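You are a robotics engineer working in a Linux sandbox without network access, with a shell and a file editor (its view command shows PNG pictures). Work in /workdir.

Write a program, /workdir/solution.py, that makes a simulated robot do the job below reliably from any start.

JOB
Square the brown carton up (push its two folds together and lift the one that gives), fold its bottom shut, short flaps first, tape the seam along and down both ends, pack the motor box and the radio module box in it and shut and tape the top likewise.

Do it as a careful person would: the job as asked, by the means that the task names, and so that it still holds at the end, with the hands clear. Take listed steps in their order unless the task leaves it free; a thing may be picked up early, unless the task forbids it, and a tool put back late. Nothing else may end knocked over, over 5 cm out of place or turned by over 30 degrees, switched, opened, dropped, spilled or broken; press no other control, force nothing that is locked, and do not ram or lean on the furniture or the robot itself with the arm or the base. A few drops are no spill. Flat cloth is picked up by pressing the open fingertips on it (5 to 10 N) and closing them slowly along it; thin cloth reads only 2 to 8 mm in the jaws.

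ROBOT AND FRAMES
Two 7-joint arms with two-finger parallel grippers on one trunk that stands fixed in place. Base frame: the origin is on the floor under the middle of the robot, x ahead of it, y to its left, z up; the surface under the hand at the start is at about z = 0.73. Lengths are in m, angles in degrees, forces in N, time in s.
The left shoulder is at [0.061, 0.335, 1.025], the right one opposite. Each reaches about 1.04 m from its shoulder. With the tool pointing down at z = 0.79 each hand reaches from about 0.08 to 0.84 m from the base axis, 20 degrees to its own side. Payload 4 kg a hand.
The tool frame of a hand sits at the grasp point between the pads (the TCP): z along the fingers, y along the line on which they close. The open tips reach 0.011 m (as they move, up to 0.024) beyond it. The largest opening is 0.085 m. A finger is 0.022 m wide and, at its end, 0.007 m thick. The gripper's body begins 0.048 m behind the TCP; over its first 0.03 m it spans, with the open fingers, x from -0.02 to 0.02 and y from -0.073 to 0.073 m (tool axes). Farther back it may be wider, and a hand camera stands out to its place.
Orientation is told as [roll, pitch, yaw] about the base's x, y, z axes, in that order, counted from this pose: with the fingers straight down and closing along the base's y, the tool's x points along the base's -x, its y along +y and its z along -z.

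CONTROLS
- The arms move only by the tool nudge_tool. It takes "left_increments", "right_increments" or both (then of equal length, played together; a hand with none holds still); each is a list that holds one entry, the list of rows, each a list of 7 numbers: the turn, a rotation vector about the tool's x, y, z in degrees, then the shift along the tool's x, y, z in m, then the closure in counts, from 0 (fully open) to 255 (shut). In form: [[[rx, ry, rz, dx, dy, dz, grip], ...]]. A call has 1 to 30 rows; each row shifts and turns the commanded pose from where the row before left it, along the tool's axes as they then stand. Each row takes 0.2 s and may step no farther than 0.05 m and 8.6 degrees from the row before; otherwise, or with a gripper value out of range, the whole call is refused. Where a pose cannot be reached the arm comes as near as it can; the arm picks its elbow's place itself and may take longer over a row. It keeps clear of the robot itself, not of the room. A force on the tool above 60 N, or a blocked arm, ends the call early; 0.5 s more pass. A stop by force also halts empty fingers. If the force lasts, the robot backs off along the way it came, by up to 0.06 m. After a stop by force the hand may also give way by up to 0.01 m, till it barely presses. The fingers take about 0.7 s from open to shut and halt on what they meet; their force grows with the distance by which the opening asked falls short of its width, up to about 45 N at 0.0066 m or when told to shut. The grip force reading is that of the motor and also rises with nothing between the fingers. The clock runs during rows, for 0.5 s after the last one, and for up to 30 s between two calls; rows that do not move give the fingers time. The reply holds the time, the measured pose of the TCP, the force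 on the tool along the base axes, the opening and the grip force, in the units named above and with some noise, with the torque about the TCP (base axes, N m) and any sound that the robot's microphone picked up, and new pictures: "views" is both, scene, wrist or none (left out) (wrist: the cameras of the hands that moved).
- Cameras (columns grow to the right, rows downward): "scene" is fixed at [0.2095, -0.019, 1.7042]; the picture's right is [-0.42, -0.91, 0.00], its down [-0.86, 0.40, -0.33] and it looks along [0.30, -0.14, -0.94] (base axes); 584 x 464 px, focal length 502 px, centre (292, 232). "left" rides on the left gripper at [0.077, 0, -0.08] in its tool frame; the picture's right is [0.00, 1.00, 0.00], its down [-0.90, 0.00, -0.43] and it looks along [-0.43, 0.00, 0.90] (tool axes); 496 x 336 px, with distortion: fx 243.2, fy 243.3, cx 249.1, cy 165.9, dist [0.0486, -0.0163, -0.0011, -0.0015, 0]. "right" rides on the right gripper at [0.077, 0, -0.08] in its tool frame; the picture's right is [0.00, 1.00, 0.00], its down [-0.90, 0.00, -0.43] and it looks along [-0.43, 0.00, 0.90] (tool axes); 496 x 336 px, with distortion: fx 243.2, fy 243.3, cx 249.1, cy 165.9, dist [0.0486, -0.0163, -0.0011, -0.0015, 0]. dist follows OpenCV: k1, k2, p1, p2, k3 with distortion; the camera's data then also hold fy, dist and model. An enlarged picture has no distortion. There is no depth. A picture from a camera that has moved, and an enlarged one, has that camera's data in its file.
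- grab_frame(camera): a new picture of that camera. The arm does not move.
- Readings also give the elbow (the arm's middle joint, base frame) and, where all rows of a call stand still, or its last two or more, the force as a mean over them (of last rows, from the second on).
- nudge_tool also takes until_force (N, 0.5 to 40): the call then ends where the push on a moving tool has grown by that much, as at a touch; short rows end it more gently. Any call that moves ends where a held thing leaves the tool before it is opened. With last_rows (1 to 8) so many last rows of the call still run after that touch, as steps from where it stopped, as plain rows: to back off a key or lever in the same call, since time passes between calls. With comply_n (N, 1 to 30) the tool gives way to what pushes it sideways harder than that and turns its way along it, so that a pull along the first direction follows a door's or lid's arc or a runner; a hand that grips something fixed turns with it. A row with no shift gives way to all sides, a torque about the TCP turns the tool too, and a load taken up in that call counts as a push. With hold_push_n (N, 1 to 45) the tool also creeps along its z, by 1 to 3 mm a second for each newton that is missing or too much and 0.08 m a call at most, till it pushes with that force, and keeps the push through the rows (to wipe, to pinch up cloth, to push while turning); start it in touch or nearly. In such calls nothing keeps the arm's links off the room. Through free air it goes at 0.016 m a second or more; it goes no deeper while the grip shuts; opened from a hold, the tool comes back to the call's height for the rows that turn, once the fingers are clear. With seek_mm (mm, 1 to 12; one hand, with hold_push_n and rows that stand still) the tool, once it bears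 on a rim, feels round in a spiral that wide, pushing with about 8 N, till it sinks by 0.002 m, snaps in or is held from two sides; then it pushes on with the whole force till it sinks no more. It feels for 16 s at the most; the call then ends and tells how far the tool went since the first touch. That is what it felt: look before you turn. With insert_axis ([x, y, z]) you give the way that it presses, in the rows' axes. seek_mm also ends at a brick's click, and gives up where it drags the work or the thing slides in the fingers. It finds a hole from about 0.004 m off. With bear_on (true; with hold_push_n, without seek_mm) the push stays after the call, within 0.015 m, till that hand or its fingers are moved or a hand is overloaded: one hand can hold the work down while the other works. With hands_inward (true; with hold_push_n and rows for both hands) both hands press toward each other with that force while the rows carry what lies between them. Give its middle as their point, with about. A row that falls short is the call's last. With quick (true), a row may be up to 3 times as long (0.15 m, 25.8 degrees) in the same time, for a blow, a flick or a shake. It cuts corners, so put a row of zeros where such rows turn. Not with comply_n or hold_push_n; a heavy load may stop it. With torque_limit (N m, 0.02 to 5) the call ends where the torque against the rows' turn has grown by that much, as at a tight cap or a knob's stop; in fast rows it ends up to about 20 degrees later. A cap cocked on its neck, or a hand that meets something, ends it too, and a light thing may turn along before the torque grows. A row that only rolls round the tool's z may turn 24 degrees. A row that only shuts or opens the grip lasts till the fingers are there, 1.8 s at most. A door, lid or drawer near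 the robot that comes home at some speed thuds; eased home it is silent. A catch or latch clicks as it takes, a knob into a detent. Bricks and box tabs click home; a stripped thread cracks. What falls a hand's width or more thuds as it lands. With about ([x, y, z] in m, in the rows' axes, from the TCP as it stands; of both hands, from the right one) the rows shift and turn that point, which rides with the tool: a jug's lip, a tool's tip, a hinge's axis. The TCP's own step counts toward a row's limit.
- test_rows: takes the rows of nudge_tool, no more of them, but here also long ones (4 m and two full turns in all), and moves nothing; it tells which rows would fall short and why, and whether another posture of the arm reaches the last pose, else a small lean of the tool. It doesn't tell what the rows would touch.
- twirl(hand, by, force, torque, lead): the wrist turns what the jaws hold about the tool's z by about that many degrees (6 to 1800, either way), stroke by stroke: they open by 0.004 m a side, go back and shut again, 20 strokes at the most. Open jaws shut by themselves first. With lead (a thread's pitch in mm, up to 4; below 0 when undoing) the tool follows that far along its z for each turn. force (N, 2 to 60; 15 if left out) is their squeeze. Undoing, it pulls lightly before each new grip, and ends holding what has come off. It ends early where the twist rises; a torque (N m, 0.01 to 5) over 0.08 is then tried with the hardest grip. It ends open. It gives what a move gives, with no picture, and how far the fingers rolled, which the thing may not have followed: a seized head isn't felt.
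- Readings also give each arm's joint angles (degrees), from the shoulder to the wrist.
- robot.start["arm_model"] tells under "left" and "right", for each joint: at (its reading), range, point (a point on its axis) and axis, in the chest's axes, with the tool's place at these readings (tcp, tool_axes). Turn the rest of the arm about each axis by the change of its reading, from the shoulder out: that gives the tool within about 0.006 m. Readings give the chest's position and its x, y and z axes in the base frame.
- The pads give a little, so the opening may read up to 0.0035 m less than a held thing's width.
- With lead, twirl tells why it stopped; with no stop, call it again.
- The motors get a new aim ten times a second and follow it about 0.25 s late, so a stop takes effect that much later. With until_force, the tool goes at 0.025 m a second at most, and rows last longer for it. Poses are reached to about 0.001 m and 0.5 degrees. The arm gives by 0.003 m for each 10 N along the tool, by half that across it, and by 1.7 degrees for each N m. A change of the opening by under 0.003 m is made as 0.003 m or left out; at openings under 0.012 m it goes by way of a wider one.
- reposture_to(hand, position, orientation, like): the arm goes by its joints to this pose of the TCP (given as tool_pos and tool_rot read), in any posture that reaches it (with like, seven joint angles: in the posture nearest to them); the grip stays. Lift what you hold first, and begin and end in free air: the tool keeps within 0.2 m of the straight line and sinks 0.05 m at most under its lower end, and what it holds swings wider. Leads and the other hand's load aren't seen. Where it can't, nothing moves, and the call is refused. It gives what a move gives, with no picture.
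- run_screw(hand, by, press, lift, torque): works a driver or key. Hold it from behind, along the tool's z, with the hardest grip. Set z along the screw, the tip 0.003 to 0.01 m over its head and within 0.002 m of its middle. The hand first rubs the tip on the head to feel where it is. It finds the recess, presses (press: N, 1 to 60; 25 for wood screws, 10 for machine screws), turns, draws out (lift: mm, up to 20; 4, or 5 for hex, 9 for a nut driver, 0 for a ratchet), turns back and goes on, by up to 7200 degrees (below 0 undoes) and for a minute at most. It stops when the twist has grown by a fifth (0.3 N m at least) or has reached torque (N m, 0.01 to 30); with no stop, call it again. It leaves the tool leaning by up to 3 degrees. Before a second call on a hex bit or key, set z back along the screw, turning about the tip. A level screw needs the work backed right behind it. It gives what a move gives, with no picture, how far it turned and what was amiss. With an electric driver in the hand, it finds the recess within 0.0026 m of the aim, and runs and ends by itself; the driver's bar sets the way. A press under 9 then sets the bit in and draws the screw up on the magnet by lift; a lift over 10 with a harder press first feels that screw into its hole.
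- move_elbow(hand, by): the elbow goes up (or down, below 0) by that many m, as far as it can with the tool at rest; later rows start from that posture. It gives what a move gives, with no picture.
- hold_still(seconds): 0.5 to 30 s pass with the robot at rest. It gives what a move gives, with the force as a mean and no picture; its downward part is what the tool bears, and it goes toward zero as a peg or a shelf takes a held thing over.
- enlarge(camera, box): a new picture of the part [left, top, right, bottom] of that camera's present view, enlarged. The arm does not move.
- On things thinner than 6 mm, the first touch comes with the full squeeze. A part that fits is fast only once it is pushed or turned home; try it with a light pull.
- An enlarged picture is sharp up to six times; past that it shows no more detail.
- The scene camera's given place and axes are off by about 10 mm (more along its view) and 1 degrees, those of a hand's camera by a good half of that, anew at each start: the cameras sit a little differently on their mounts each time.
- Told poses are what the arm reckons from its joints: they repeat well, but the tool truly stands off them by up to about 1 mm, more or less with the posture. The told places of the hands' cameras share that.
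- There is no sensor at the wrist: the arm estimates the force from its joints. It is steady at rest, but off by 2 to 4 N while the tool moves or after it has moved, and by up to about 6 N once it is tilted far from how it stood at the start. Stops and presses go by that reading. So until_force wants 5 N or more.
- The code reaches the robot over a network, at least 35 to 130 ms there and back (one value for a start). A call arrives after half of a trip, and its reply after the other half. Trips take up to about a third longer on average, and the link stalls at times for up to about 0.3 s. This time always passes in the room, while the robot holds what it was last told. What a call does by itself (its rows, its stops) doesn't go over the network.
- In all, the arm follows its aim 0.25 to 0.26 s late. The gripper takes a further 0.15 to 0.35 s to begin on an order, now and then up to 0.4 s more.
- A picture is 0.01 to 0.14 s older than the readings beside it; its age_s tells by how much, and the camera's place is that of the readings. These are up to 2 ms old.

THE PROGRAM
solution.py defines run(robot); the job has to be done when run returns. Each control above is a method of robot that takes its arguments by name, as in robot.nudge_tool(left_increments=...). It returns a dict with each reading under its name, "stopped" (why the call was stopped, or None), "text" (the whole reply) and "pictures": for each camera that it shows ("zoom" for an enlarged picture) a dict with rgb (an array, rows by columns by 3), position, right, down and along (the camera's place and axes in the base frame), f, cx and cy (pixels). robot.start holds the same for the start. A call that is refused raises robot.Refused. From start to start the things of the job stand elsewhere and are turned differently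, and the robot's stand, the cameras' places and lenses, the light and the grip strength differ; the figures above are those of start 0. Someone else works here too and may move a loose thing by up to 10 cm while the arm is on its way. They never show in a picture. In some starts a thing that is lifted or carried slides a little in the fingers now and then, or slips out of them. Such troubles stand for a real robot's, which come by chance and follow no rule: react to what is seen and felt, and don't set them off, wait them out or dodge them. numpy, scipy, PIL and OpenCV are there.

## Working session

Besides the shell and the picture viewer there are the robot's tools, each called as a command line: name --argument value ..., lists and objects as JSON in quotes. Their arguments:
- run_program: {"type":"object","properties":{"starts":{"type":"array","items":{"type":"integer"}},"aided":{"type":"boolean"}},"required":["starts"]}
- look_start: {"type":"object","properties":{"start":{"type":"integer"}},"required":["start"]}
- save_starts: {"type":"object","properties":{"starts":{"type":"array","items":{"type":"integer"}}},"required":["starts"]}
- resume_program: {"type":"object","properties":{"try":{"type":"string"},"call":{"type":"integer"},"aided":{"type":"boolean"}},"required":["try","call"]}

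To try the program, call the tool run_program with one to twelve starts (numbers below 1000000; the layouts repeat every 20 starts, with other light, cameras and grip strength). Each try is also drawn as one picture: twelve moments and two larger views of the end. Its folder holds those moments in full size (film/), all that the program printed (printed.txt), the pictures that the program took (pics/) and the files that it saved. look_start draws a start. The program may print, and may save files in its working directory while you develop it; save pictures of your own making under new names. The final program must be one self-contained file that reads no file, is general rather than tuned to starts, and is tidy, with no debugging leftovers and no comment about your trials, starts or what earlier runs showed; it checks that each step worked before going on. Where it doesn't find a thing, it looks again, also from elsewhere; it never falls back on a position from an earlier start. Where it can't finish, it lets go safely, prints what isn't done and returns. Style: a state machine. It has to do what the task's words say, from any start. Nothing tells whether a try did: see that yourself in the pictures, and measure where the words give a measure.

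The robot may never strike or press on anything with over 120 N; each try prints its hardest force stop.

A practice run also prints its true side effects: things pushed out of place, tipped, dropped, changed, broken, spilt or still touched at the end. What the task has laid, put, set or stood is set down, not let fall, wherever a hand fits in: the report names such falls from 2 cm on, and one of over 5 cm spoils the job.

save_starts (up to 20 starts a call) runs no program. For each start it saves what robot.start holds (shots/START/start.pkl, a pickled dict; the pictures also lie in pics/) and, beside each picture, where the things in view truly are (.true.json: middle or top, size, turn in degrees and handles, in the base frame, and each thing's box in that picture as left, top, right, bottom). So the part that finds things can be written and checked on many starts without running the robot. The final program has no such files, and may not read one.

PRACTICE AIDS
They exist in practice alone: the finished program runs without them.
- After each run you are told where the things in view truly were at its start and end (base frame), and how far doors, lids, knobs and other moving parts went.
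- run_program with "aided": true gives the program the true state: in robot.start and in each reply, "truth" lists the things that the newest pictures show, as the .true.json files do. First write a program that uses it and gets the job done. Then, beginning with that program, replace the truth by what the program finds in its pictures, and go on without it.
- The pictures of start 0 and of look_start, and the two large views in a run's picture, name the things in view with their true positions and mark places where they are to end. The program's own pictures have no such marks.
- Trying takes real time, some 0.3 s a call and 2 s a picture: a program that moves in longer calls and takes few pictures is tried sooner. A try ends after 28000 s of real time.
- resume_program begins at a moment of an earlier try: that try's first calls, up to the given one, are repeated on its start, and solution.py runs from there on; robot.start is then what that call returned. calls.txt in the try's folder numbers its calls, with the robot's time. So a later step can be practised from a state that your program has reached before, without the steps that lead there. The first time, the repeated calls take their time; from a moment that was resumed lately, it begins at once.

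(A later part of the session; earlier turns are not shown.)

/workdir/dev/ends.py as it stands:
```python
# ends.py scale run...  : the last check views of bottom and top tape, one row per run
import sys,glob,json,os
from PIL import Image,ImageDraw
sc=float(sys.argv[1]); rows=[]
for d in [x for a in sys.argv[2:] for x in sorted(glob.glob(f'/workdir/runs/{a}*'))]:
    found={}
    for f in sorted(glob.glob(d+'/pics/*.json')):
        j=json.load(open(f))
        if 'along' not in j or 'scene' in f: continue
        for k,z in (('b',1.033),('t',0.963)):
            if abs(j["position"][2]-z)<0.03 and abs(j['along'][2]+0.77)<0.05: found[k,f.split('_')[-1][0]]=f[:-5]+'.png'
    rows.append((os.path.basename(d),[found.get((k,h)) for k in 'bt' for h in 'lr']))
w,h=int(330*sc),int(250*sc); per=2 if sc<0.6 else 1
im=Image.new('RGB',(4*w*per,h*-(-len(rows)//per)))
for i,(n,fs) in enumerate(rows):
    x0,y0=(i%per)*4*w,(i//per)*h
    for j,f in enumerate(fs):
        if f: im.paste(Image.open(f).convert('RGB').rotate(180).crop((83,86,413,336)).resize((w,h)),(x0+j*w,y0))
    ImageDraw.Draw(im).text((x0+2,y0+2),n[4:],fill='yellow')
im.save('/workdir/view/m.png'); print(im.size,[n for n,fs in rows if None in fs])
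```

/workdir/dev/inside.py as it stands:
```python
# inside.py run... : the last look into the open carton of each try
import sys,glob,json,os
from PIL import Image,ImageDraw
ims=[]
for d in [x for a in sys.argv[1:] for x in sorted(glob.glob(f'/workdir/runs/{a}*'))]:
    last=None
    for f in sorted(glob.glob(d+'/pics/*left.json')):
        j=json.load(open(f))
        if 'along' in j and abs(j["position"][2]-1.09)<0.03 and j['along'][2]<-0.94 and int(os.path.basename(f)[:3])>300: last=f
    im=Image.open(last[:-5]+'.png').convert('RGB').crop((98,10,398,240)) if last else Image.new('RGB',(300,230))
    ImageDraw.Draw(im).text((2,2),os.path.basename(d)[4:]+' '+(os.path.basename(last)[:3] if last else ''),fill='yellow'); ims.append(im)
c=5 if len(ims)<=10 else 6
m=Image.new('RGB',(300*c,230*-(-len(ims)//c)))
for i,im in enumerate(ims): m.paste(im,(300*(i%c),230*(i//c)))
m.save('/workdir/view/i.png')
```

run_program --starts '[90,91,92,93,94,95,96,97,98,99]'

```text
start 90: the program ran to its end; ended at 1095 s after 624 calls; force stops 0; side effects: none; picture: runs/099_start90/film.png
truly, at the start (base frame, m): brown carton middle [0.633, -0.095, 0.732], turned -99.0 degrees; motor box middle [0.379, -0.077, 0.75], turned 176.0 degrees; brown carton inside top [0.591, -0.088, 0.803], turned -99.0 degrees; radio module box middle [0.586, 0.094, 0.746], turned -52.0 degrees; folded orange t-shirt middle [0.49, 0.318, 0.761], turned -89.0 degrees; brown carton back bottom flap middle [0.528, -0.219, 0.741], turned to 0.0 degrees (shut 90.0, open 0.0); brown carton right bottom flap middle [0.527, -0.25, 0.734], turned to -0.0 degrees (shut 90.0, open 0.0); brown carton left bottom flap middle [0.559, -0.052, 0.738], turned to 0.0 degrees (shut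 90.0, open 0.0); folded orange t-shirt middle [0.493, 0.322, 0.74], turned -91.0 degrees; brown carton back wall middle [0.61, -0.233, 0.741], turned to 178.0 degrees (shut 90.0, open 0.0); brown carton front bottom flap middle [0.55, -0.081, 0.732], turned to 0.0 degrees (shut 90.0, open 0.0); brown carton left wall middle [0.638, -0.065, 0.738], turned to 2.0 degrees (shut 90.0, open 0.0); brown carton back top flap middle [0.693, -0.246, 0.741], turned to 0.0 degrees (shut 90.0, open 0.0); brown carton left top flap middle [0.717, -0.078, 0.738], turned to 0.0 degrees (shut 90.0, open 0.0); brown carton front top flap middle [0.716, -0.108, 0.732], turned to 0.0 degrees (shut 90.0, open 0.0); red tape gun middle [0.596, -0.58, 0.759], turned 27.0 degrees
truly, at the end (base frame, m): brown carton middle [0.479, 0.002, 0.78], turned 12.0 degrees; folded orange t-shirt middle [0.49, 0.318, 0.761], turned -89.0 degrees; folded orange t-shirt middle [0.493, 0.322, 0.74], turned -91.0 degrees; brown carton back top flap middle [0.505, -0.103, 0.828], turned to 90.1 degrees (shut 90.0, open 0.0); brown carton back wall middle [0.513, -0.137, 0.78], turned to 91.5 degrees (shut 90.0, open 0.0); brown carton left top flap middle [0.431, -0.081, 0.824], turned to 89.9 degrees (shut 90.0, open 0.0); red tape gun middle [0.594, -0.579, 0.759], turned 26.0 degrees; brown carton left wall middle [0.396, -0.09, 0.78], turned to 88.5 degrees (shut 90.0, open 0.0); brown carton right top flap middle [0.561, -0.054, 0.824], turned to 89.9 degrees (shut 90.0, open 0.0); brown carton front top flap middle [0.486, -0.033, 0.828], turned to 90.3 degrees (shut 90.0, open 0.0)
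truly, parts that move: brown carton back bottom flap turns from 90 (shut) to 0 (open) degrees: 0 at the start, 0 to 90.3 on the way, 90 at the end; brown carton right bottom flap turns from 90 (shut) to 0 (open) degrees: -0 at the start, -0 to 113.6 on the way, 89.7 at the end; brown carton left bottom flap turns from 90 (shut) to 0 (open) degrees: 0 at the start, 0 to 116.4 on the way, 89.7 at the end; brown carton back wall turns from 90 (shut) to 0 (open) degrees: 178 at the start, 45 to 178 on the way, 91.5 at the end; brown carton front bottom flap turns from 90 (shut) to 0 (open) degrees: 0 at the start, -1 to 90.3 on the way, 90 at the end; brown carton left wall turns from 90 (shut) to 0 (open) degrees: 2 at the start, 2 to 135 on the way, 88.5 at the end; brown carton back top flap turns from 90 (shut) to 0 (open) degrees: 0 at the start, 0 to 90.3 on the way, 90.1 at the end; brown carton left top flap turns from 90 (shut) to 0 (open) degrees: 0 at the start, 0 to 116.4 on the way, 89.9 at the end
find the things
move the boxes out of the way
setback: a thing slipped out of the fingers
move the boxes out of the way
lay the flat carton ready
square the carton up
stand the carton bottom up
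stand the carton bottom up
fold the short flaps
fold the long flaps
tape the seam
put the tape gun back
check the tape
turn the carton upright
turn the carton upright
pack the boxes
setback: a thing slipped out of the fingers
pack the boxes
pack the boxes
pack the boxes
fold the short flaps
fold the long flaps
tape the seam
put the tape gun back
check the tape
the carton is packed and taped

start 91: the program ran to its end; ended at 976 s after 580 calls; force stops 0; side effects: none; picture: runs/099_start91/film.png
truly, at the start (base frame, m): brown carton middle [0.541, -0.207, 0.732], turned -121.0 degrees; motor box middle [0.458, 0.008, 0.75], turned 136.0 degrees; brown carton inside top [0.505, -0.185, 0.803], turned -121.0 degrees; radio module box middle [0.446, 0.127, 0.746], turned 0.0 degrees; brown carton back wall middle [0.468, -0.326, 0.741], turned to 178.0 degrees (shut 90.0, open 0.0); brown carton back bottom flap middle [0.397, -0.282, 0.741], turned to 0.0 degrees (shut 90.0, open 0.0); brown carton right bottom flap middle [0.384, -0.31, 0.734], turned to -0.0 degrees (shut 90.0, open 0.0); brown carton back top flap middle [0.54, -0.37, 0.741], turned to 0.0 degrees (shut 90.0, open 0.0); brown carton front bottom flap middle [0.47, -0.163, 0.732], turned to 0.0 degrees (shut 90.0, open 0.0); brown carton left wall middle [0.557, -0.181, 0.738], turned to 2.0 degrees (shut 90.0, open 0.0); brown carton left bottom flap middle [0.489, -0.139, 0.738], turned to 0.0 degrees (shut 90.0, open 0.0); brown carton front top flap middle [0.613, -0.25, 0.732], turned to 0.0 degrees (shut 90.0, open 0.0); brown carton left top flap middle [0.625, -0.223, 0.738], turned to 0.0 degrees (shut 90.0, open 0.0); folded orange t-shirt middle [0.49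, 0.318, 0.761], turned -89.0 degrees; red tape gun middle [0.493, -0.563, 0.759], turned -16.0 degrees; carton leaflet middle [0.825, -0.299, 0.863], turned -94.0 degrees
truly, at the end (base frame, m): brown carton middle [0.457, 0.011, 0.78], turned 15.0 degrees; folded orange t-shirt middle [0.49, 0.318, 0.761], turned -89.0 degrees; brown carton back top flap middle [0.488, -0.093, 0.828], turned to 90.1 degrees (shut 90.0, open 0.0); red tape gun middle [0.494, -0.559, 0.759], turned -17.0 degrees; brown carton back wall middle [0.497, -0.127, 0.78], turned to 91.4 degrees (shut 90.0, open 0.0); brown carton left top flap middle [0.413, -0.075, 0.824], turned to 89.9 degrees (shut 90.0, open 0.0); brown carton left wall middle [0.378, -0.085, 0.78], turned to 88.6 degrees (shut 90.0, open 0.0); brown carton right top flap middle [0.541, -0.042, 0.824], turned to 89.9 degrees (shut 90.0, open 0.0); brown carton front top flap middle [0.466, -0.024, 0.828], turned to 90.3 degrees (shut 90.0, open 0.0); carton leaflet middle [0.825, -0.299, 0.863], turned -94.0 degrees
truly, parts that move: brown carton back wall turns from 90 (shut) to 0 (open) degrees: 178 at the start, 45 to 178 on the way, 91.4 at the end; brown carton back bottom flap turns from 90 (shut) to 0 (open) degrees: 0 at the start, 0 to 90.3 on the way, 90 at the end; brown carton right bottom flap turns from 90 (shut) to 0 (open) degrees: -0 at the start, -0 to 113.3 on the way, 89.7 at the end; brown carton back top flap turns from 90 (shut) to 0 (open) degrees: 0 at the start, -0.2 to 90.3 on the way, 90.1 at the end; brown carton front bottom flap turns from 90 (shut) to 0 (open) degrees: 0 at the start, 0 to 90.3 on the way, 90 at the end; brown carton left wall turns from 90 (shut) to 0 (open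) degrees: 2 at the start, 2 to 135 on the way, 88.6 at the end; brown carton left bottom flap turns from 90 (shut) to 0 (open) degrees: 0 at the start, 0 to 116.6 on the way, 89.7 at the end; brown carton front top flap turns from 90 (shut) to 0 (open) degrees: 0 at the start, -0.6 to 90.3 on the way, 90.3 at the end
find the things
move the boxes out of the way
lay the flat carton ready
square the carton up
stand the carton bottom up
stand the carton bottom up
fold the short flaps
fold the long flaps
tape the seam
put the tape gun back
check the tape
turn the carton upright
turn the carton upright
pack the boxes
pack the boxes
pack the boxes
fold the short flaps
fold the long flaps
tape the seam
put the tape gun back
check the tape
the carton is packed and taped

start 92: the program ran to its end; ended at 1041 s after 611 calls; force stops 0; side effects: none; picture: runs/099_start92/film.png
truly, at the start (base frame, m): brown carton middle [0.489, -0.116, 0.732], turned 15.0 degrees; motor box middle [0.571, 0.103, 0.75], turned -5.0 degrees; brown carton inside top [0.5, -0.157, 0.803], turned 15.0 degrees; radio module box middle [0.498, 0.212, 0.746], turned 140.0 degrees; brown carton back top flap middle [0.603, 0.001, 0.741], turned to 0.0 degrees (shut 90.0, open 0.0); brown carton left bottom flap middle [0.481, -0.201, 0.738], turned to 0.0 degrees (shut 90.0, open 0.0); brown carton right top flap middle [0.633, 0.005, 0.734], turned to -0.0 degrees (shut 90.0, open 0.0); red tape gun middle [0.529, -0.369, 0.759], turned 16.0 degrees; brown carton front bottom flap middle [0.511, -0.197, 0.732], turned to 0.0 degrees (shut 90.0, open 0.0); brown carton front top flap middle [0.468, -0.035, 0.732], turned to 0.0 degrees (shut 90.0, open 0.0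); brown carton left top flap middle [0.44, -0.046, 0.738], turned to 0.0 degrees (shut 90.0, open 0.0); brown carton left wall middle [0.46, -0.123, 0.738], turned to 2.0 degrees (shut 90.0, open 0.0); folded orange t-shirt middle [0.49, 0.418, 0.761], turned -89.0 degrees; brown carton back bottom flap middle [0.646, -0.161, 0.741], turned to 0.0 degrees (shut 90.0, open 0.0); brown carton back wall middle [0.625, -0.08, 0.741], turned to 178.0 degrees (shut 90.0, open 0.0); folded orange t-shirt middle [0.493, 0.422, 0.74], turned -91.0 degrees
truly, at the end (base frame, m): brown carton middle [0.464, 0.09, 0.78], turned 16.0 degrees; folded orange t-shirt middle [0.49, 0.418, 0.761], turned -89.0 degrees; red tape gun middle [0.529, -0.365, 0.759], turned 16.0 degrees; folded orange t-shirt middle [0.493, 0.422, 0.74], turned -91.0 degrees; brown carton front top flap middle [0.473, 0.056, 0.828], turned to 90.3 degrees (shut 90.0, open 0.0); brown carton right top flap middle [0.547, 0.039, 0.824], turned to 89.9 degrees (shut 90.0, open 0.0); brown carton back top flap middle [0.494, -0.013, 0.828], turned to 90.1 degrees (shut 90.0, open 0.0); brown carton back wall middle [0.504, -0.048, 0.78], turned to 90.6 degrees (shut 90.0, open 0.0); brown carton left top flap middle [0.42, 0.003, 0.824], turned to 89.9 degrees (shut 90.0, open 0.0); brown carton right wall middle [0.582, 0.049, 0.78], turned to 89.4 degrees (shut 90.0, open 0.0)
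truly, parts that move: brown carton back top flap turns from 90 (shut) to 0 (open) degrees: 0 at the start, -0.5 to 90.3 on the way, 90.1 at the end; brown carton left bottom flap turns from 90 (shut) to 0 (open) degrees: 0 at the start, 0 to 117.2 on the way, 89.7 at the end; brown carton right top flap turns from 90 (shut) to 0 (open) degrees: -0 at the start, -0 to 115.3 on the way, 89.9 at the end; brown carton front bottom flap turns from 90 (shut) to 0 (open) degrees: 0 at the start, 0 to 90.3 on the way, 90 at the end; brown carton front top flap turns from 90 (shut) to 0 (open) degrees: 0 at the start, -0.7 to 90.3 on the way, 90.3 at the end; brown carton left top flap turns from 90 (shut) to 0 (open) degrees: 0 at the start, 0 to 115.7 on the way, 89.9 at the end; brown carton left wall turns from 90 (shut) to 0 (open) degrees: 2 at the start, 2 to 135 on the way, 89.4 at the end; brown carton back bottom flap turns from 90 (shut) to 0 (open) degrees: 0 at the start, 0 to 90.3 on the way, 90 at the end
find the things
move the boxes out of the way
setback: the radio module box has moved
move the boxes out of the way
lay the flat carton ready
square the carton up
lay the flat carton ready
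square the carton up
stand the carton bottom up
stand the carton bottom up
fold the short flaps
fold the long flaps
tape the seam
put the tape gun back
check the tape
turn the carton upright
turn the carton upright
pack the boxes
pack the boxes
pack the boxes
fold the short flaps
fold the long flaps
tape the seam
put the tape gun back
check the tape
the carton is packed and taped

start 93: the program ran to its end; ended at 1032 s after 618 calls; force stops 0; side effects: none; picture: runs/099_start93/film.png
truly, at the start (base frame, m): brown carton middle [0.483, -0.02, 0.732], turned 7.0 degrees; motor box middle [0.35, 0.134, 0.75], turned -154.0 degrees; brown carton inside top [0.488, -0.062, 0.803], turned 7.0 degrees; radio module box middle [0.458, 0.15, 0.746], turned -137.0 degrees; red tape gun middle [0.486, -0.428, 0.759], turned 21.0 degrees; brown carton front bottom flap middle [0.493, -0.103, 0.732], turned to 0.0 degrees (shut 90.0, open 0.0); brown carton left bottom flap middle [0.463, -0.103, 0.738], turned to 0.0 degrees (shut 90.0, open 0.0); brown carton back bottom flap middle [0.632, -0.086, 0.741], turned to 0.0 degrees (shut 90.0, open 0.0); folded orange t-shirt middle [0.49, 0.368, 0.761], turned -89.0 degrees; brown carton back top flap middle [0.611, 0.081, 0.741], turned to 0.0 degrees (shut 90.0, open 0.0); brown carton front top flap middle [0.473, 0.063, 0.732], turned to 0.1 degrees (shut 90.0, open 0.0); brown carton left top flap middle [0.443, 0.056, 0.738], turned to 0.0 degrees (shut 90.0, open 0.0); brown carton left wall middle [0.453, -0.024, 0.738], turned to 2.0 degrees (shut 90.0, open 0.0); carton leaflet middle [0.825, -0.133, 0.863], turned -101.0 degrees; brown carton right top flap middle [0.642, 0.081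, 0.734], turned to -0.0 degrees (shut 90.0, open 0.0); folded orange t-shirt middle [0.493, 0.372, 0.74], turned -91.0 degrees
truly, at the end (base frame, m): brown carton middle [0.466, 0.061, 0.78], turned 15.0 degrees; folded orange t-shirt middle [0.49, 0.368, 0.761], turned -89.0 degrees; red tape gun middle [0.489, -0.426, 0.759], turned 21.0 degrees; folded orange t-shirt middle [0.493, 0.372, 0.74], turned -91.0 degrees; brown carton back top flap middle [0.498, -0.042, 0.828], turned to 90.1 degrees (shut 90.0, open 0.0); brown carton back wall middle [0.507, -0.076, 0.78], turned to 91.5 degrees (shut 90.0, open 0.0); brown carton front top flap middle [0.475, 0.027, 0.828], turned to 90.3 degrees (shut 90.0, open 0.0); brown carton left top flap middle [0.422, -0.024, 0.824], turned to 89.9 degrees (shut 90.0, open 0.0); brown carton left wall middle [0.388, -0.035, 0.78], turned to 88.5 degrees (shut 90.0, open 0.0); brown carton right top flap middle [0.55, 0.009, 0.824], turned to 89.9 degrees (shut 90.0, open 0.0)
truly, parts that move: brown carton front bottom flap turns from 90 (shut) to 0 (open) degrees: 0 at the start, 0 to 90.2 on the way, 90 at the end; brown carton left bottom flap turns from 90 (shut) to 0 (open) degrees: 0 at the start, 0 to 109.1 on the way, 89.7 at the end; brown carton back bottom flap turns from 90 (shut) to 0 (open) degrees: 0 at the start, 0 to 90.1 on the way, 90 at the end; brown carton back top flap turns from 90 (shut) to 0 (open) degrees: 0 at the start, 0 to 90.3 on the way, 90.1 at the end; brown carton front top flap turns from 90 (shut) to 0 (open) degrees: 0.1 at the start, -0.3 to 90.3 on the way, 90.3 at the end; brown carton left top flap turns from 90 (shut) to 0 (open) degrees: 0 at the start, 0 to 118 on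 the way, 89.9 at the end; brown carton left wall turns from 90 (shut) to 0 (open) degrees: 2 at the start, 2 to 135 on the way, 88.5 at the end; brown carton right top flap turns from 90 (shut) to 0 (open) degrees: -0 at the start, -0 to 115 on the way, 89.9 at the end
find the things
move the boxes out of the way
lay the flat carton ready
square the carton up
lay the flat carton ready
square the carton up
stand the carton bottom up
stand the carton bottom up
fold the short flaps
fold the long flaps
tape the seam
put the tape gun back
check the tape
turn the carton upright
turn the carton upright
pack the boxes
pack the boxes
pack the boxes
fold the short flaps
fold the long flaps
tape the seam
put the tape gun back
check the tape
the carton is packed and taped

start 94: the program ran to its end; ended at 979 s after 578 calls; force stops 0; side effects: none; picture: runs/099_start94/film.png
truly, at the start (base frame, m): brown carton middle [0.406, -0.027, 0.732], turned -89.0 degrees; motor box middle [0.323, 0.128, 0.75], turned 152.0 degrees; brown carton inside top [0.364, -0.028, 0.803], turned -89.0 degrees; radio module box middle [0.432, 0.225, 0.746], turned 63.0 degrees; brown carton back wall middle [0.409, -0.167, 0.741], turned to 178.0 degrees (shut 90.0, open 0.0); brown carton back top flap middle [0.493, -0.165, 0.741], turned to 0.0 degrees (shut 90.0, open 0.0); brown carton back bottom flap middle [0.325, -0.169, 0.741], turned to 0.0 degrees (shut 90.0, open 0.0); brown carton right bottom flap middle [0.33, -0.199, 0.734], turned to -0.0 degrees (shut 90.0, open 0.0); folded orange t-shirt middle [0.44, 0.468, 0.761], turned -89.0 degrees; brown carton front top flap middle [0.489, -0.025, 0.732], turned to 0.0 degrees (shut 90.0, open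 0.0); folded orange t-shirt middle [0.443, 0.472, 0.74], turned -91.0 degrees; brown carton left wall middle [0.405, 0.003, 0.738], turned to 2.0 degrees (shut 90.0, open 0.0); brown carton left top flap middle [0.485, 0.005, 0.738], turned to 0.0 degrees (shut 90.0, open 0.0); brown carton front bottom flap middle [0.322, -0.029, 0.732], turned to 0.0 degrees (shut 90.0, open 0.0); brown carton left bottom flap middle [0.325, 0.001, 0.738], turned to 0.0 degrees (shut 90.0, open 0.0); carton leaflet middle [0.738, 0.061, 0.863], turned -79.0 degrees
truly, at the end (base frame, m): brown carton middle [0.44, 0.128, 0.78], turned 18.0 degrees; folded orange t-shirt middle [0.44, 0.468, 0.761], turned -89.0 degrees; red tape gun middle [0.597, -0.41, 0.759], turned -17.0 degrees; brown carton front top flap middle [0.45, 0.094, 0.828], turned to 90.3 degrees (shut 90.0, open 0.0); brown carton right top flap middle [0.526, 0.08, 0.824], turned to 89.9 degrees (shut 90.0, open 0.0); brown carton left top flap middle [0.4, 0.041, 0.824], turned to 89.9 degrees (shut 90.0, open 0.0); brown carton right wall middle [0.56, 0.091, 0.78], turned to 88.5 degrees (shut 90.0, open 0.0); brown carton back top flap middle [0.476, 0.026, 0.828], turned to 90.0 degrees (shut 90.0, open 0.0); brown carton front bottom flap middle [0.45, 0.094, 0.732], turned to 90.0 degrees (shut 90.0, open 0.0); brown carton left wall middle [0.366, 0.029, 0.78], turned to 88.5 degrees (shut 90.0, open 0.0)
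truly, parts that move: brown carton back wall turns from 90 (shut) to 0 (open) degrees: 178 at the start, 45 to 178 on the way, 91.5 at the end; brown carton back top flap turns from 90 (shut) to 0 (open) degrees: 0 at the start, -0.9 to 90.3 on the way, 90 at the end; brown carton back bottom flap turns from 90 (shut) to 0 (open) degrees: 0 at the start, 0 to 90.3 on the way, 90 at the end; brown carton right bottom flap turns from 90 (shut) to 0 (open) degrees: -0 at the start, -0 to 117.9 on the way, 89.7 at the end; brown carton front top flap turns from 90 (shut) to 0 (open) degrees: 0 at the start, 0 to 90.3 on the way, 90.3 at the end; brown carton left wall turns from 90 (shut) to 0 (open) degrees: 2 at the start, 2 to 135 on the way, 88.5 at the end; brown carton left top flap turns from 90 (shut) to 0 (open) degrees: 0 at the start, 0 to 116.3 on the way, 89.9 at the end; brown carton front bottom flap turns from 90 (shut) to 0 (open) degrees: 0 at the start, 0 to 90.3 on the way, 90 at the end
find the things
move the boxes out of the way
lay the flat carton ready
square the carton up
stand the carton bottom up
stand the carton bottom up
fold the short flaps
fold the long flaps
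tape the seam
put the tape gun back
check the tape
turn the carton upright
turn the carton upright
pack the boxes
pack the boxes
pack the boxes
fold the short flaps
fold the long flaps
tape the seam
put the tape gun back
check the tape
the carton is packed and taped

start 95: the program ran to its end; ended at 984 s after 581 calls; force stops 0; side effects: none; picture: runs/099_start95/film.png
truly, at the start (base frame, m): brown carton middle [0.598, -0.104, 0.732], turned -112.0 degrees; motor box middle [0.477, 0.133, 0.75], turned -107.0 degrees; brown carton inside top [0.559, -0.088, 0.803], turned -112.0 degrees; radio module box middle [0.422, -0.074, 0.746], turned -8.0 degrees; brown carton back wall middle [0.544, -0.234, 0.741], turned to 178.0 degrees (shut 90.0, open 0.0); brown carton back top flap middle [0.622, -0.266, 0.741], turned to 0.0 degrees (shut 90.0, open 0.0); brown carton right bottom flap middle [0.459, -0.231, 0.734], turned to -0.0 degrees (shut 90.0, open 0.0); brown carton back bottom flap middle [0.467, -0.202, 0.741], turned to 0.0 degrees (shut 90.0, open 0.0); brown carton front top flap middle [0.675, -0.136, 0.732], turned to 0.0 degrees (shut 90.0, open 0.0); folded orange t-shirt middle [0.54, 0.318, 0.761], turned -89.0 degrees; brown carton left wall middle [0.609, -0.077, 0.738], turned to 2.0 degrees (shut 90.0, open 0.0); brown carton front bottom flap middle [0.52, -0.072, 0.732], turned to 0.0 degrees (shut 90.0, open 0.0); brown carton left top flap middle [0.683, -0.107, 0.738], turned to 0.0 degrees (shut 90.0, open 0.0); folded orange t-shirt middle [0.543, 0.322, 0.74], turned -91.0 degrees; brown carton left bottom flap middle [0.536, -0.046, 0.738], turned to 0.0 degrees (shut 90.0, open 0.0); red tape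 gun middle [0.657, -0.606, 0.759], turned 11.0 degrees
truly, at the end (base frame, m): brown carton middle [0.494, -0.001, 0.78], turned 15.0 degrees; folded orange t-shirt middle [0.54, 0.318, 0.761], turned -89.0 degrees; folded orange t-shirt middle [0.543, 0.322, 0.74], turned -91.0 degrees; brown carton back top flap middle [0.525, -0.104, 0.828], turned to 90.0 degrees (shut 90.0, open 0.0); brown carton left top flap middle [0.45, -0.086, 0.824], turned to 89.8 degrees (shut 90.0, open 0.0); brown carton back wall middle [0.534, -0.139, 0.78], turned to 91.2 degrees (shut 90.0, open 0.0); brown carton left wall middle [0.416, -0.096, 0.78], turned to 88.8 degrees (shut 90.0, open 0.0); brown carton front top flap middle [0.504, -0.035, 0.828], turned to 90.2 degrees (shut 90.0, open 0.0); brown carton right top flap middle [0.578, -0.053, 0.824], turned to 89.8 degrees (shut 90.0, open 0.0); red tape gun middle [0.652, -0.606, 0.759], turned 10.0 degrees
truly, parts that move: brown carton back wall turns from 90 (shut) to 0 (open) degrees: 178 at the start, 45 to 178 on the way, 91.2 at the end; brown carton back top flap turns from 90 (shut) to 0 (open) degrees: 0 at the start, -0.4 to 90.2 on the way, 90 at the end; brown carton right bottom flap turns from 90 (shut) to 0 (open) degrees: -0 at the start, -0 to 115.1 on the way, 89.7 at the end; brown carton back bottom flap turns from 90 (shut) to 0 (open) degrees: 0 at the start, 0 to 90.3 on the way, 90 at the end; brown carton front top flap turns from 90 (shut) to 0 (open) degrees: 0 at the start, -0.1 to 90.2 on the way, 90.2 at the end; brown carton left wall turns from 90 (shut) to 0 (open) degrees: 2 at the start, 2 to 135 on the way, 88.8 at the end; brown carton front bottom flap turns from 90 (shut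) to 0 (open) degrees: 0 at the start, 0 to 90.3 on the way, 90 at the end; brown carton left top flap turns from 90 (shut) to 0 (open) degrees: 0 at the start, 0 to 114.9 on the way, 89.8 at the end
find the things
move the boxes out of the way
lay the flat carton ready
square the carton up
stand the carton bottom up
stand the carton bottom up
fold the short flaps
fold the long flaps
tape the seam
put the tape gun back
check the tape
turn the carton upright
turn the carton upright
pack the boxes
pack the boxes
pack the boxes
fold the short flaps
fold the long flaps
tape the seam
put the tape gun back
check the tape
the carton is packed and taped

start 96: the program ran to its end; ended at 1012 s after 615 calls; force stops 0; side effects: none; picture: runs/099_start96/film.png
truly, at the start (base frame, m): brown carton middle [0.416, -0.008, 0.732], turned -79.0 degrees; motor box middle [0.42, 0.27, 0.75], turned 26.0 degrees; brown carton inside top [0.375, -0.015, 0.803], turned -79.0 degrees; radio module box middle [0.568, 0.176, 0.746], turned -102.0 degrees; brown carton back top flap middle [0.525, -0.13, 0.741], turned to 0.0 degrees (shut 90.0, open 0.0); brown carton back wall middle [0.442, -0.145, 0.741], turned to 178.0 degrees (shut 90.0, open 0.0); folded orange t-shirt middle [0.44, 0.468, 0.761], turned -89.0 degrees; red tape gun middle [0.532, -0.338, 0.759], turned 6.0 degrees; folded orange t-shirt middle [0.443, 0.472, 0.74], turned -91.0 degrees; brown carton back bottom flap middle [0.36, -0.161, 0.741], turned to 0.0 degrees (shut 90.0, open 0.0); brown carton front top flap middle [0.499, 0.008, 0.732], turned to 0.0 degrees (shut 90.0, open 0.0); brown carton left top flap middle [0.489, 0.037, 0.738], turned to 0.0 degrees (shut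 90.0, open 0.0); brown carton left wall middle [0.411, 0.022, 0.738], turned to 2.0 degrees (shut 90.0, open 0.0); brown carton front bottom flap middle [0.334, -0.023, 0.732], turned to 0.0 degrees (shut 90.0, open 0.0); brown carton left bottom flap middle [0.332, 0.007, 0.738], turned to 0.0 degrees (shut 90.0, open 0.0); carton leaflet middle [0.792, -0.021, 0.863], turned -87.0 degrees
truly, at the end (base frame, m): brown carton middle [0.464, 0.131, 0.78], turned 16.0 degrees; folded orange t-shirt middle [0.44, 0.468, 0.761], turned -89.0 degrees; red tape gun middle [0.534, -0.335, 0.759], turned 5.0 degrees; folded orange t-shirt middle [0.443, 0.472, 0.74], turned -91.0 degrees; brown carton front top flap middle [0.474, 0.097, 0.828], turned to 90.3 degrees (shut 90.0, open 0.0); brown carton right top flap middle [0.549, 0.079, 0.824], turned to 89.9 degrees (shut 90.0, open 0.0); brown carton left top flap middle [0.421, 0.045, 0.824], turned to 89.9 degrees (shut 90.0, open 0.0); brown carton back top flap middle [0.496, 0.028, 0.828], turned to 90.1 degrees (shut 90.0, open 0.0); brown carton right wall middle [0.583, 0.089, 0.78], turned to 88.8 degrees (shut 90.0, open 0.0); brown carton front bottom flap middle [0.474, 0.097, 0.732], turned to 90.0 degrees (shut 90.0, open 0.0); brown carton left wall middle [0.387, 0.035, 0.78], turned to 88.8 degrees (shut 90.0, open 0.0)
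truly, parts that move: brown carton back top flap turns from 90 (shut) to 0 (open) degrees: 0 at the start, 0 to 90.3 on the way, 90.1 at the end; brown carton back wall turns from 90 (shut) to 0 (open) degrees: 178 at the start, 45 to 178 on the way, 91.2 at the end; brown carton back bottom flap turns from 90 (shut) to 0 (open) degrees: 0 at the start, 0 to 90.3 on the way, 90 at the end; brown carton front top flap turns from 90 (shut) to 0 (open) degrees: 0 at the start, -0.1 to 90.3 on the way, 90.3 at the end; brown carton left top flap turns from 90 (shut) to 0 (open) degrees: 0 at the start, 0 to 115.8 on the way, 89.9 at the end; brown carton left wall turns from 90 (shut) to 0 (open) degrees: 2 at the start, 2 to 135 on the way, 88.8 at the end; brown carton front bottom flap turns from 90 (shut) to 0 (open) degrees: 0 at the start, 0 to 90.3 on the way, 90 at the end; brown carton left bottom flap turns from 90 (shut) to 0 (open) degrees: 0 at the start, 0 to 116.2 on the way, 89.7 at the end
find the things
move the boxes out of the way
setback: the motor box has moved
move the boxes out of the way
lay the flat carton ready
square the carton up
stand the carton bottom up
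stand the carton bottom up
fold the short flaps
fold the long flaps
tape the seam
put the tape gun back
check the tape
turn the carton upright
turn the carton upright
pack the boxes
pack the boxes
pack the boxes
fold the short flaps
fold the long flaps
tape the seam
put the tape gun back
check the tape
the carton is packed and taped

start 97: the program ran to its end; ended at 1004 s after 603 calls; force stops 0; side effects: none; picture: runs/099_start97/film.png
truly, at the start (base frame, m): brown carton middle [0.472, -0.1, 0.732], turned -104.0 degrees; motor box middle [0.602, 0.108, 0.75], turned 134.0 degrees; brown carton inside top [0.431, -0.09, 0.803], turned -104.0 degrees; radio module box middle [0.651, -0.065, 0.746], turned 104.0 degrees; brown carton back top flap middle [0.519, -0.256, 0.741], turned to 0.0 degrees (shut 90.0, open 0.0); brown carton back wall middle [0.438, -0.236, 0.741], turned to 178.0 degrees (shut 90.0, open 0.0); brown carton back bottom flap middle [0.356, -0.215, 0.741], turned to 0.0 degrees (shut 90.0, open 0.0); brown carton right bottom flap middle [0.353, -0.245, 0.734], turned to -0.0 degrees (shut 90.0, open 0.0); brown carton front top flap middle [0.553, -0.12, 0.732], turned to 0.0 degrees (shut 90.0, open 0.0); brown carton left top flap middle [0.556, -0.09, 0.738], turned to 0.0 degrees (shut 90.0, open 0.0); brown carton left bottom flap middle [0.401, -0.051, 0.738], turned to 0.0 degrees (shut 90.0, open 0.0); brown carton left wall middle [0.479, -0.071, 0.738], turned to 2.0 degrees (shut 90.0, open 0.0); brown carton front bottom flap middle [0.39, -0.079, 0.732], turned to 0.0 degrees (shut 90.0, open 0.0); red tape gun middle [0.583, -0.444, 0.759], turned 10.0 degrees; folded orange t-shirt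 middle [0.49, 0.368, 0.761], turned -89.0 degrees; folded orange t-shirt middle [0.493, 0.372, 0.74], turned -91.0 degrees
truly, at the end (base frame, m): brown carton middle [0.468, 0.051, 0.78], turned 16.0 degrees; folded orange t-shirt middle [0.49, 0.368, 0.761], turned -89.0 degrees; red tape gun middle [0.58, -0.441, 0.759], turned 10.0 degrees; brown carton back top flap middle [0.498, -0.052, 0.828], turned to 90.1 degrees (shut 90.0, open 0.0); brown carton back wall middle [0.509, -0.086, 0.78], turned to 90.2 degrees (shut 90.0, open 0.0); brown carton left top flap middle [0.425, -0.036, 0.824], turned to 89.9 degrees (shut 90.0, open 0.0); brown carton front top flap middle [0.478, 0.017, 0.828], turned to 90.3 degrees (shut 90.0, open 0.0); brown carton left wall middle [0.39, -0.046, 0.78], turned to 89.8 degrees (shut 90.0, open 0.0); brown carton right top flap middle [0.552, 0.001, 0.824], turned to 89.9 degrees (shut 90.0, open 0.0)
truly, parts that move: brown carton back top flap turns from 90 (shut) to 0 (open) degrees: 0 at the start, -0.2 to 90.3 on the way, 90.1 at the end; brown carton back wall turns from 90 (shut) to 0 (open) degrees: 178 at the start, 45 to 178 on the way, 90.2 at the end; brown carton back bottom flap turns from 90 (shut) to 0 (open) degrees: 0 at the start, 0 to 90.3 on the way, 90 at the end; brown carton right bottom flap turns from 90 (shut) to 0 (open) degrees: -0 at the start, -0 to 112.7 on the way, 89.7 at the end; brown carton front top flap turns from 90 (shut) to 0 (open) degrees: 0 at the start, -0.6 to 90.3 on the way, 90.3 at the end; brown carton left top flap turns from 90 (shut) to 0 (open) degrees: 0 at the start, 0 to 114.7 on the way, 89.9 at the end; brown carton left bottom flap turns from 90 (shut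) to 0 (open) degrees: 0 at the start, 0 to 115.9 on the way, 89.7 at the end; brown carton left wall turns from 90 (shut) to 0 (open) degrees: 2 at the start, 2 to 135 on the way, 89.8 at the end
find the things
move the boxes out of the way
lay the flat carton ready
square the carton up
stand the carton bottom up
square the carton up
stand the carton bottom up
stand the carton bottom up
fold the short flaps
fold the long flaps
tape the seam
put the tape gun back
check the tape
turn the carton upright
turn the carton upright
pack the boxes
pack the boxes
pack the boxes
fold the short flaps
fold the long flaps
tape the seam
put the tape gun back
check the tape
the carton is packed and taped

start 98: the program ran to its end; ended at 1035 s after 621 calls; force stops 0; side effects: none; picture: runs/099_start98/film.png
truly, at the start (base frame, m): brown carton middle [0.36, -0.321, 0.732], turned -69.0 degrees; motor box middle [0.429, -0.096, 0.75], turned 27.0 degrees; brown carton inside top [0.321, -0.336, 0.803], turned -69.0 degrees; radio module box middle [0.55, 0.052, 0.746], turned 142.0 degrees; red tape gun middle [0.56, -0.624, 0.759], turned 15.0 degrees; brown carton right wall middle [0.421, -0.48, 0.734], turned to 2.0 degrees (shut 90.0, open 0.0); brown carton back wall middle [0.41, -0.452, 0.741], turned to 178.0 degrees (shut 90.0, open 0.0); brown carton back top flap middle [0.489, -0.422, 0.741], turned to 0.0 degrees (shut 90.0, open 0.0); brown carton back bottom flap middle [0.332, -0.482, 0.741], turned to 0.0 degrees (shut 90.0, open 0.0); brown carton front top flap middle [0.439, -0.291, 0.732], turned to 0.0 degrees (shut 90.0, open 0.0); carton leaflet middle [0.76, -0.241, 0.863], turned -87.0 degrees; brown carton front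 bottom flap middle [0.282, -0.351, 0.732], turned to 0.0 degrees (shut 90.0, open 0.0); brown carton left wall middle [0.35, -0.293, 0.738], turned to 2.0 degrees (shut 90.0, open 0.0); brown carton left top flap middle [0.424, -0.264, 0.738], turned to 0.0 degrees (shut 90.0, open 0.0); brown carton left bottom flap middle [0.275, -0.321, 0.738], turned to 0.0 degrees (shut 90.0, open 0.0)
truly, at the end (base frame, m): brown carton middle [0.473, -0.058, 0.78], turned 10.0 degrees; brown carton back top flap middle [0.494, -0.163, 0.828], turned to 89.9 degrees (shut 90.0, open 0.0); folded orange t-shirt middle [0.39, 0.268, 0.761], turned -89.0 degrees; brown carton left top flap middle [0.421, -0.139, 0.824], turned to 89.7 degrees (shut 90.0, open 0.0); brown carton back wall middle [0.5, -0.199, 0.78], turned to 91.2 degrees (shut 90.0, open 0.0); folded orange t-shirt middle [0.393, 0.272, 0.74], turned -91.0 degrees; brown carton right top flap middle [0.552, -0.117, 0.824], turned to 89.7 degrees (shut 90.0, open 0.0); brown carton front top flap middle [0.479, -0.093, 0.828], turned to 90.0 degrees (shut 90.0, open 0.0); brown carton left wall middle [0.386, -0.146, 0.78], turned to 88.8 degrees (shut 90.0, open 0.0); brown carton right wall middle [0.587, -0.111, 0.78], turned to 88.8 degrees (shut 90.0, open 0.0); red tape gun middle [0.552, -0.622, 0.759], turned 14.0 degrees; carton leaflet middle [0.76, -0.241, 0.863], turned -87.0 degrees
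truly, parts that move: brown carton right wall turns from 90 (shut) to 0 (open) degrees: 2 at the start, 2 to 135 on the way, 88.8 at the end; brown carton back wall turns from 90 (shut) to 0 (open) degrees: 178 at the start, 45 to 178 on the way, 91.2 at the end; brown carton back top flap turns from 90 (shut) to 0 (open) degrees: 0 at the start, -0.3 to 90.1 on the way, 89.9 at the end; brown carton back bottom flap turns from 90 (shut) to 0 (open) degrees: 0 at the start, 0 to 90.1 on the way, 90 at the end; brown carton front top flap turns from 90 (shut) to 0 (open) degrees: 0 at the start, -0.3 to 90.1 on the way, 90 at the end; brown carton front bottom flap turns from 90 (shut) to 0 (open) degrees: 0 at the start, 0 to 90.2 on the way, 90 at the end; brown carton left wall turns from 90 (shut) to 0 (open) degrees: 2 at the start, 2 to 135 on the way, 88.8 at the end; brown carton left top flap turns from 90 (shut) to 0 (open) degrees: 0 at the start, 0 to 115.8 on the way, 89.7 at the end
find the things
move the boxes out of the way
lay the flat carton ready
square the carton up
stand the carton bottom up
stand the carton bottom up
fold the short flaps
fold the long flaps
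tape the seam
put the tape gun back
check the tape
turn the carton upright
turn the carton upright
pack the boxes
pack the boxes
pack the boxes
fold the short flaps
fold the long flaps
tape the seam
put the tape gun back
check the tape
the carton is packed and taped

start 99: the program ran to its end; ended at 997 s after 587 calls; force stops 0; side effects: none; picture: runs/099_start99/film.png
truly, at the start (base frame, m): brown carton middle [0.49, -0.163, 0.732], turned -91.0 degrees; motor box middle [0.572, 0.093, 0.75], turned -132.0 degrees; brown carton inside top [0.448, -0.162, 0.803], turned -91.0 degrees; radio module box middle [0.394, 0.05, 0.746], turned 6.0 degrees; brown carton back wall middle [0.488, -0.303, 0.741], turned to 178.0 degrees (shut 90.0, open 0.0); brown carton back bottom flap middle [0.405, -0.301, 0.741], turned to 0.0 degrees (shut 90.0, open 0.0); brown carton back top flap middle [0.572, -0.304, 0.741], turned to 0.0 degrees (shut 90.0, open 0.0); brown carton front bottom flap middle [0.407, -0.162, 0.732], turned to 0.0 degrees (shut 90.0, open 0.0); brown carton left wall middle [0.491, -0.133, 0.738], turned to 2.0 degrees (shut 90.0, open 0.0); brown carton left bottom flap middle [0.411, -0.132, 0.738], turned to 0.0 degrees (shut 90.0, open 0.0); folded orange t-shirt middle [0.49, 0.368, 0.761], turned -89.0 degrees; brown carton front top flap middle [0.574, -0.164, 0.732], turned to 0.0 degrees (shut 90.0, open 0.0); brown carton left top flap middle [0.571, -0.134, 0.738], turned to 0.0 degrees (shut 90.0, open 0.0); red tape gun middle [0.518, -0.477, 0.759], turned 10.0 degrees; folded orange t-shirt middle [0.493, 0.372, 0.74], turned -91.0 degrees; carton leaflet middle [0.834, -0.264, 0.863], turned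 -92.0 degrees
truly, at the end (base frame, m): brown carton middle [0.466, 0.06, 0.78], turned 15.0 degrees; red tape gun middle [0.522, -0.477, 0.759], turned 10.0 degrees; brown carton back top flap middle [0.497, -0.043, 0.828], turned to 90.1 degrees (shut 90.0, open 0.0); brown carton back wall middle [0.506, -0.078, 0.78], turned to 91.2 degrees (shut 90.0, open 0.0); brown carton front top flap middle [0.475, 0.026, 0.828], turned to 90.3 degrees (shut 90.0, open 0.0); brown carton left top flap middle [0.422, -0.025, 0.824], turned to 89.9 degrees (shut 90.0, open 0.0); brown carton left wall middle [0.388, -0.036, 0.78], turned to 88.8 degrees (shut 90.0, open 0.0); brown carton right top flap middle [0.55, 0.008, 0.824], turned to 89.9 degrees (shut 90.0, open 0.0)
truly, parts that move: brown carton back wall turns from 90 (shut) to 0 (open) degrees: 178 at the start, 45 to 178 on the way, 91.2 at the end; brown carton back bottom flap turns from 90 (shut) to 0 (open) degrees: 0 at the start, 0 to 90.3 on the way, 90 at the end; brown carton back top flap turns from 90 (shut) to 0 (open) degrees: 0 at the start, -0.7 to 90.3 on the way, 90.1 at the end; brown carton front bottom flap turns from 90 (shut) to 0 (open) degrees: 0 at the start, 0 to 90.3 on the way, 90 at the end; brown carton left wall turns from 90 (shut) to 0 (open) degrees: 2 at the start, 2 to 135 on the way, 88.8 at the end; brown carton left bottom flap turns from 90 (shut) to 0 (open) degrees: 0 at the start, 0 to 115.9 on the way, 89.7 at the end; brown carton front top flap turns from 90 (shut) to 0 (open) degrees: 0 at the start, -0.8 to 90.3 on the way, 90.3 at the end; brown carton left top flap turns from 90 (shut) to 0 (open) degrees: 0 at the start, 0 to 115.7 on the way, 89.9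 at the end
find the things
move the boxes out of the way
lay the flat carton ready
square the carton up
stand the carton bottom up
stand the carton bottom up
fold the short flaps
fold the long flaps
tape the seam
put the tape gun back
check the tape
turn the carton upright
turn the carton upright
pack the boxes
pack the boxes
pack the boxes
fold the short flaps
fold the long flaps
tape the seam
put the tape gun back
check the tape
the carton is packed and taped
```

```bash
cd /workdir && ls && python3 dev/ends.py 0.55 099 && python3 dev/inside.py 099 && ls -la view/m.png view/i.png
```

```text
__pycache__
b.sh
bak
dev
last.sh
mk.sh
mont.py
pics
runs
shots
solution.py
src
start0
tools.py
view
(1448, 685) []
-rw-r--r-- 1 agent agent  920973 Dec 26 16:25 view/i.png
-rw-r--r-- 1 agent agent 1269574 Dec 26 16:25 view/m.png
```

View /workdir/view/m.png

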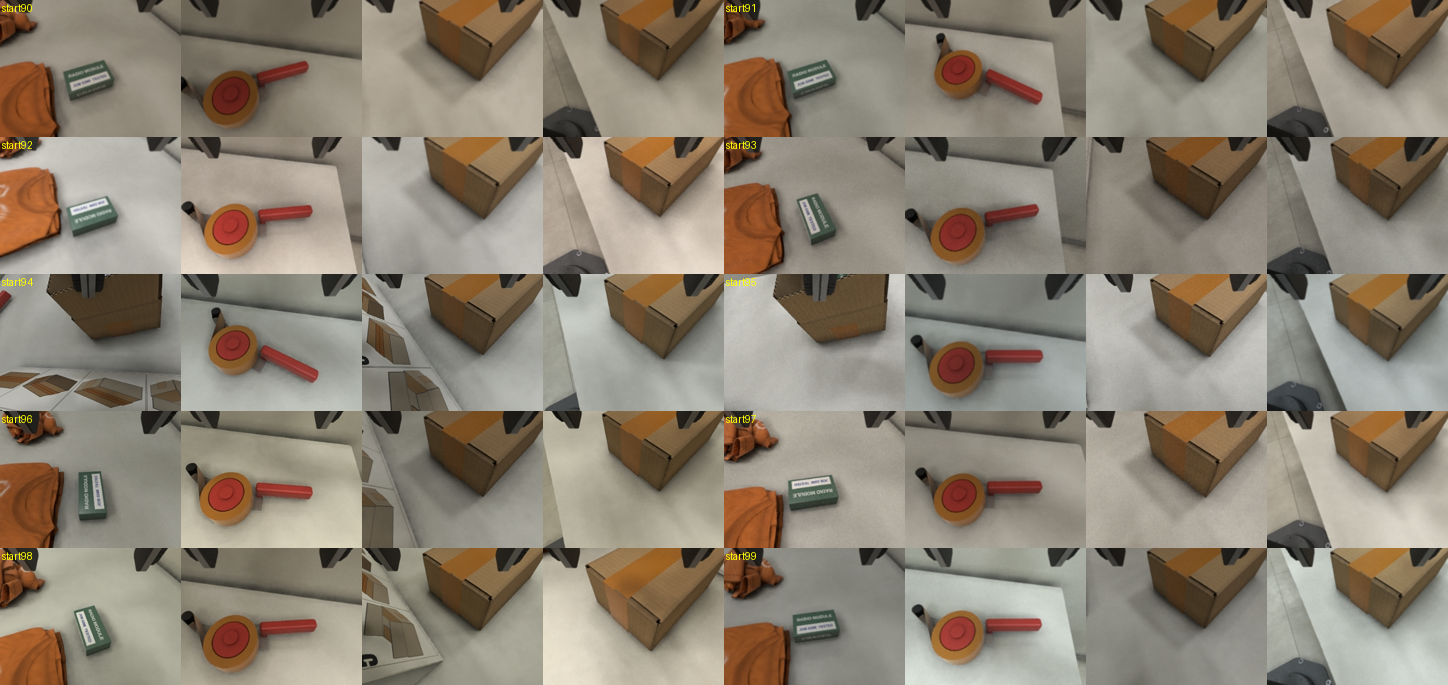

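View /workdir/view/i.png

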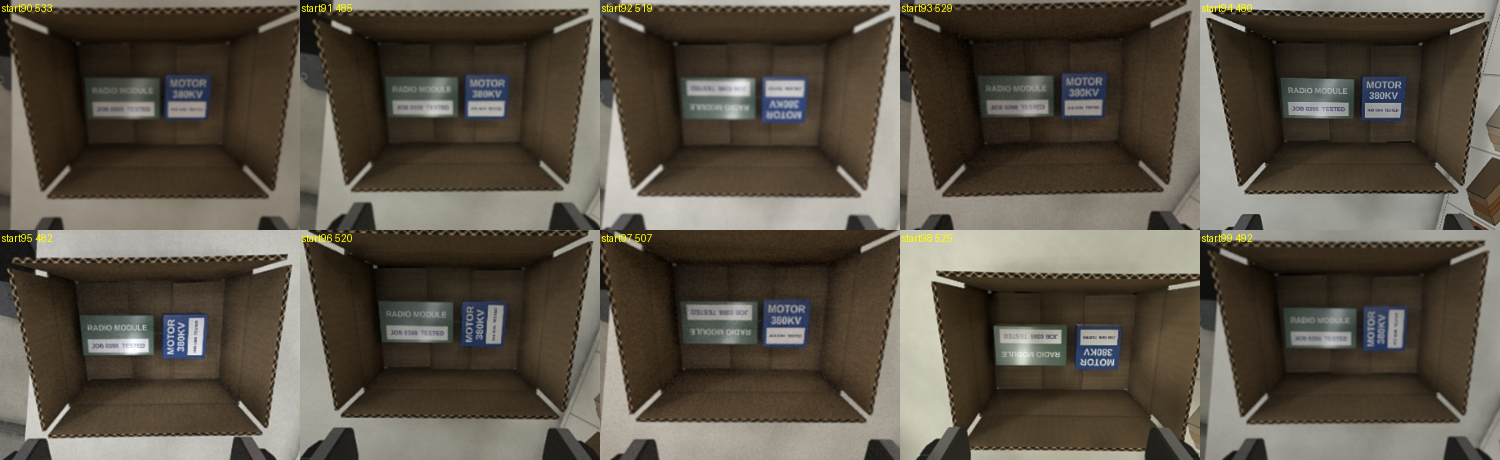

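```bash
cd /workdir && cat dev/ends.py && ls runs | tail -5 && ls runs/099* | head -30
```

```text
# ends.py scale run...  : the last check views of bottom and top tape, one row per run
import sys,glob,json,os
from PIL import Image,ImageDraw
sc=float(sys.argv[1]); rows=[]
for d in [x for a in sys.argv[2:] for x in sorted(glob.glob(f'/workdir/runs/{a}*'))]:
    found={}
    for f in sorted(glob.glob(d+'/pics/*.json')):
        j=json.load(open(f))
        if 'along' not in j or 'scene' in f: continue
        for k,z in (('b',1.033),('t',0.963)):
            if abs(j["position"][2]-z)<0.03 and abs(j['along'][2]+0.77)<0.05: found[k,f.split('_')[-1][0]]=f[:-5]+'.png'
    rows.append((os.path.basename(d),[found.get((k,h)) for k in 'bt' for h in 'lr']))
w,h=int(330*sc),int(250*sc); per=2 if sc<0.6 else 1
im=Image.new('RGB',(4*w*per,h*-(-len(rows)//per)))
for i,(n,fs) in enumerate(rows):
    x0,y0=(i%per)*4*w,(i//per)*h
    for j,f in enumerate(fs):
        if f: im.paste(Image.open(f).convert('RGB').rotate(180).crop((83,86,413,336)).resize((w,h)),(x0+j*w,y0))
    ImageDraw.Draw(im).text((x0+2,y0+2),n[4:],fill='yellow')
im.save('/workdir/view/m.png'); print(im.size,[n for n,fs in rows if None in fs])
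099_start95
099_start96
099_start97
099_start98
099_start99
runs/099_start90:
calls.txt
film
film.png
pics
printed.txt
solution.py

runs/099_start91:
calls.txt
film
film.png
pics
printed.txt
solution.py

runs/099_start92:
calls.txt
film
film.png
pics
printed.txt
solution.py

runs/099_start93:
calls.txt
film
film.png
pics
printed.txt
```

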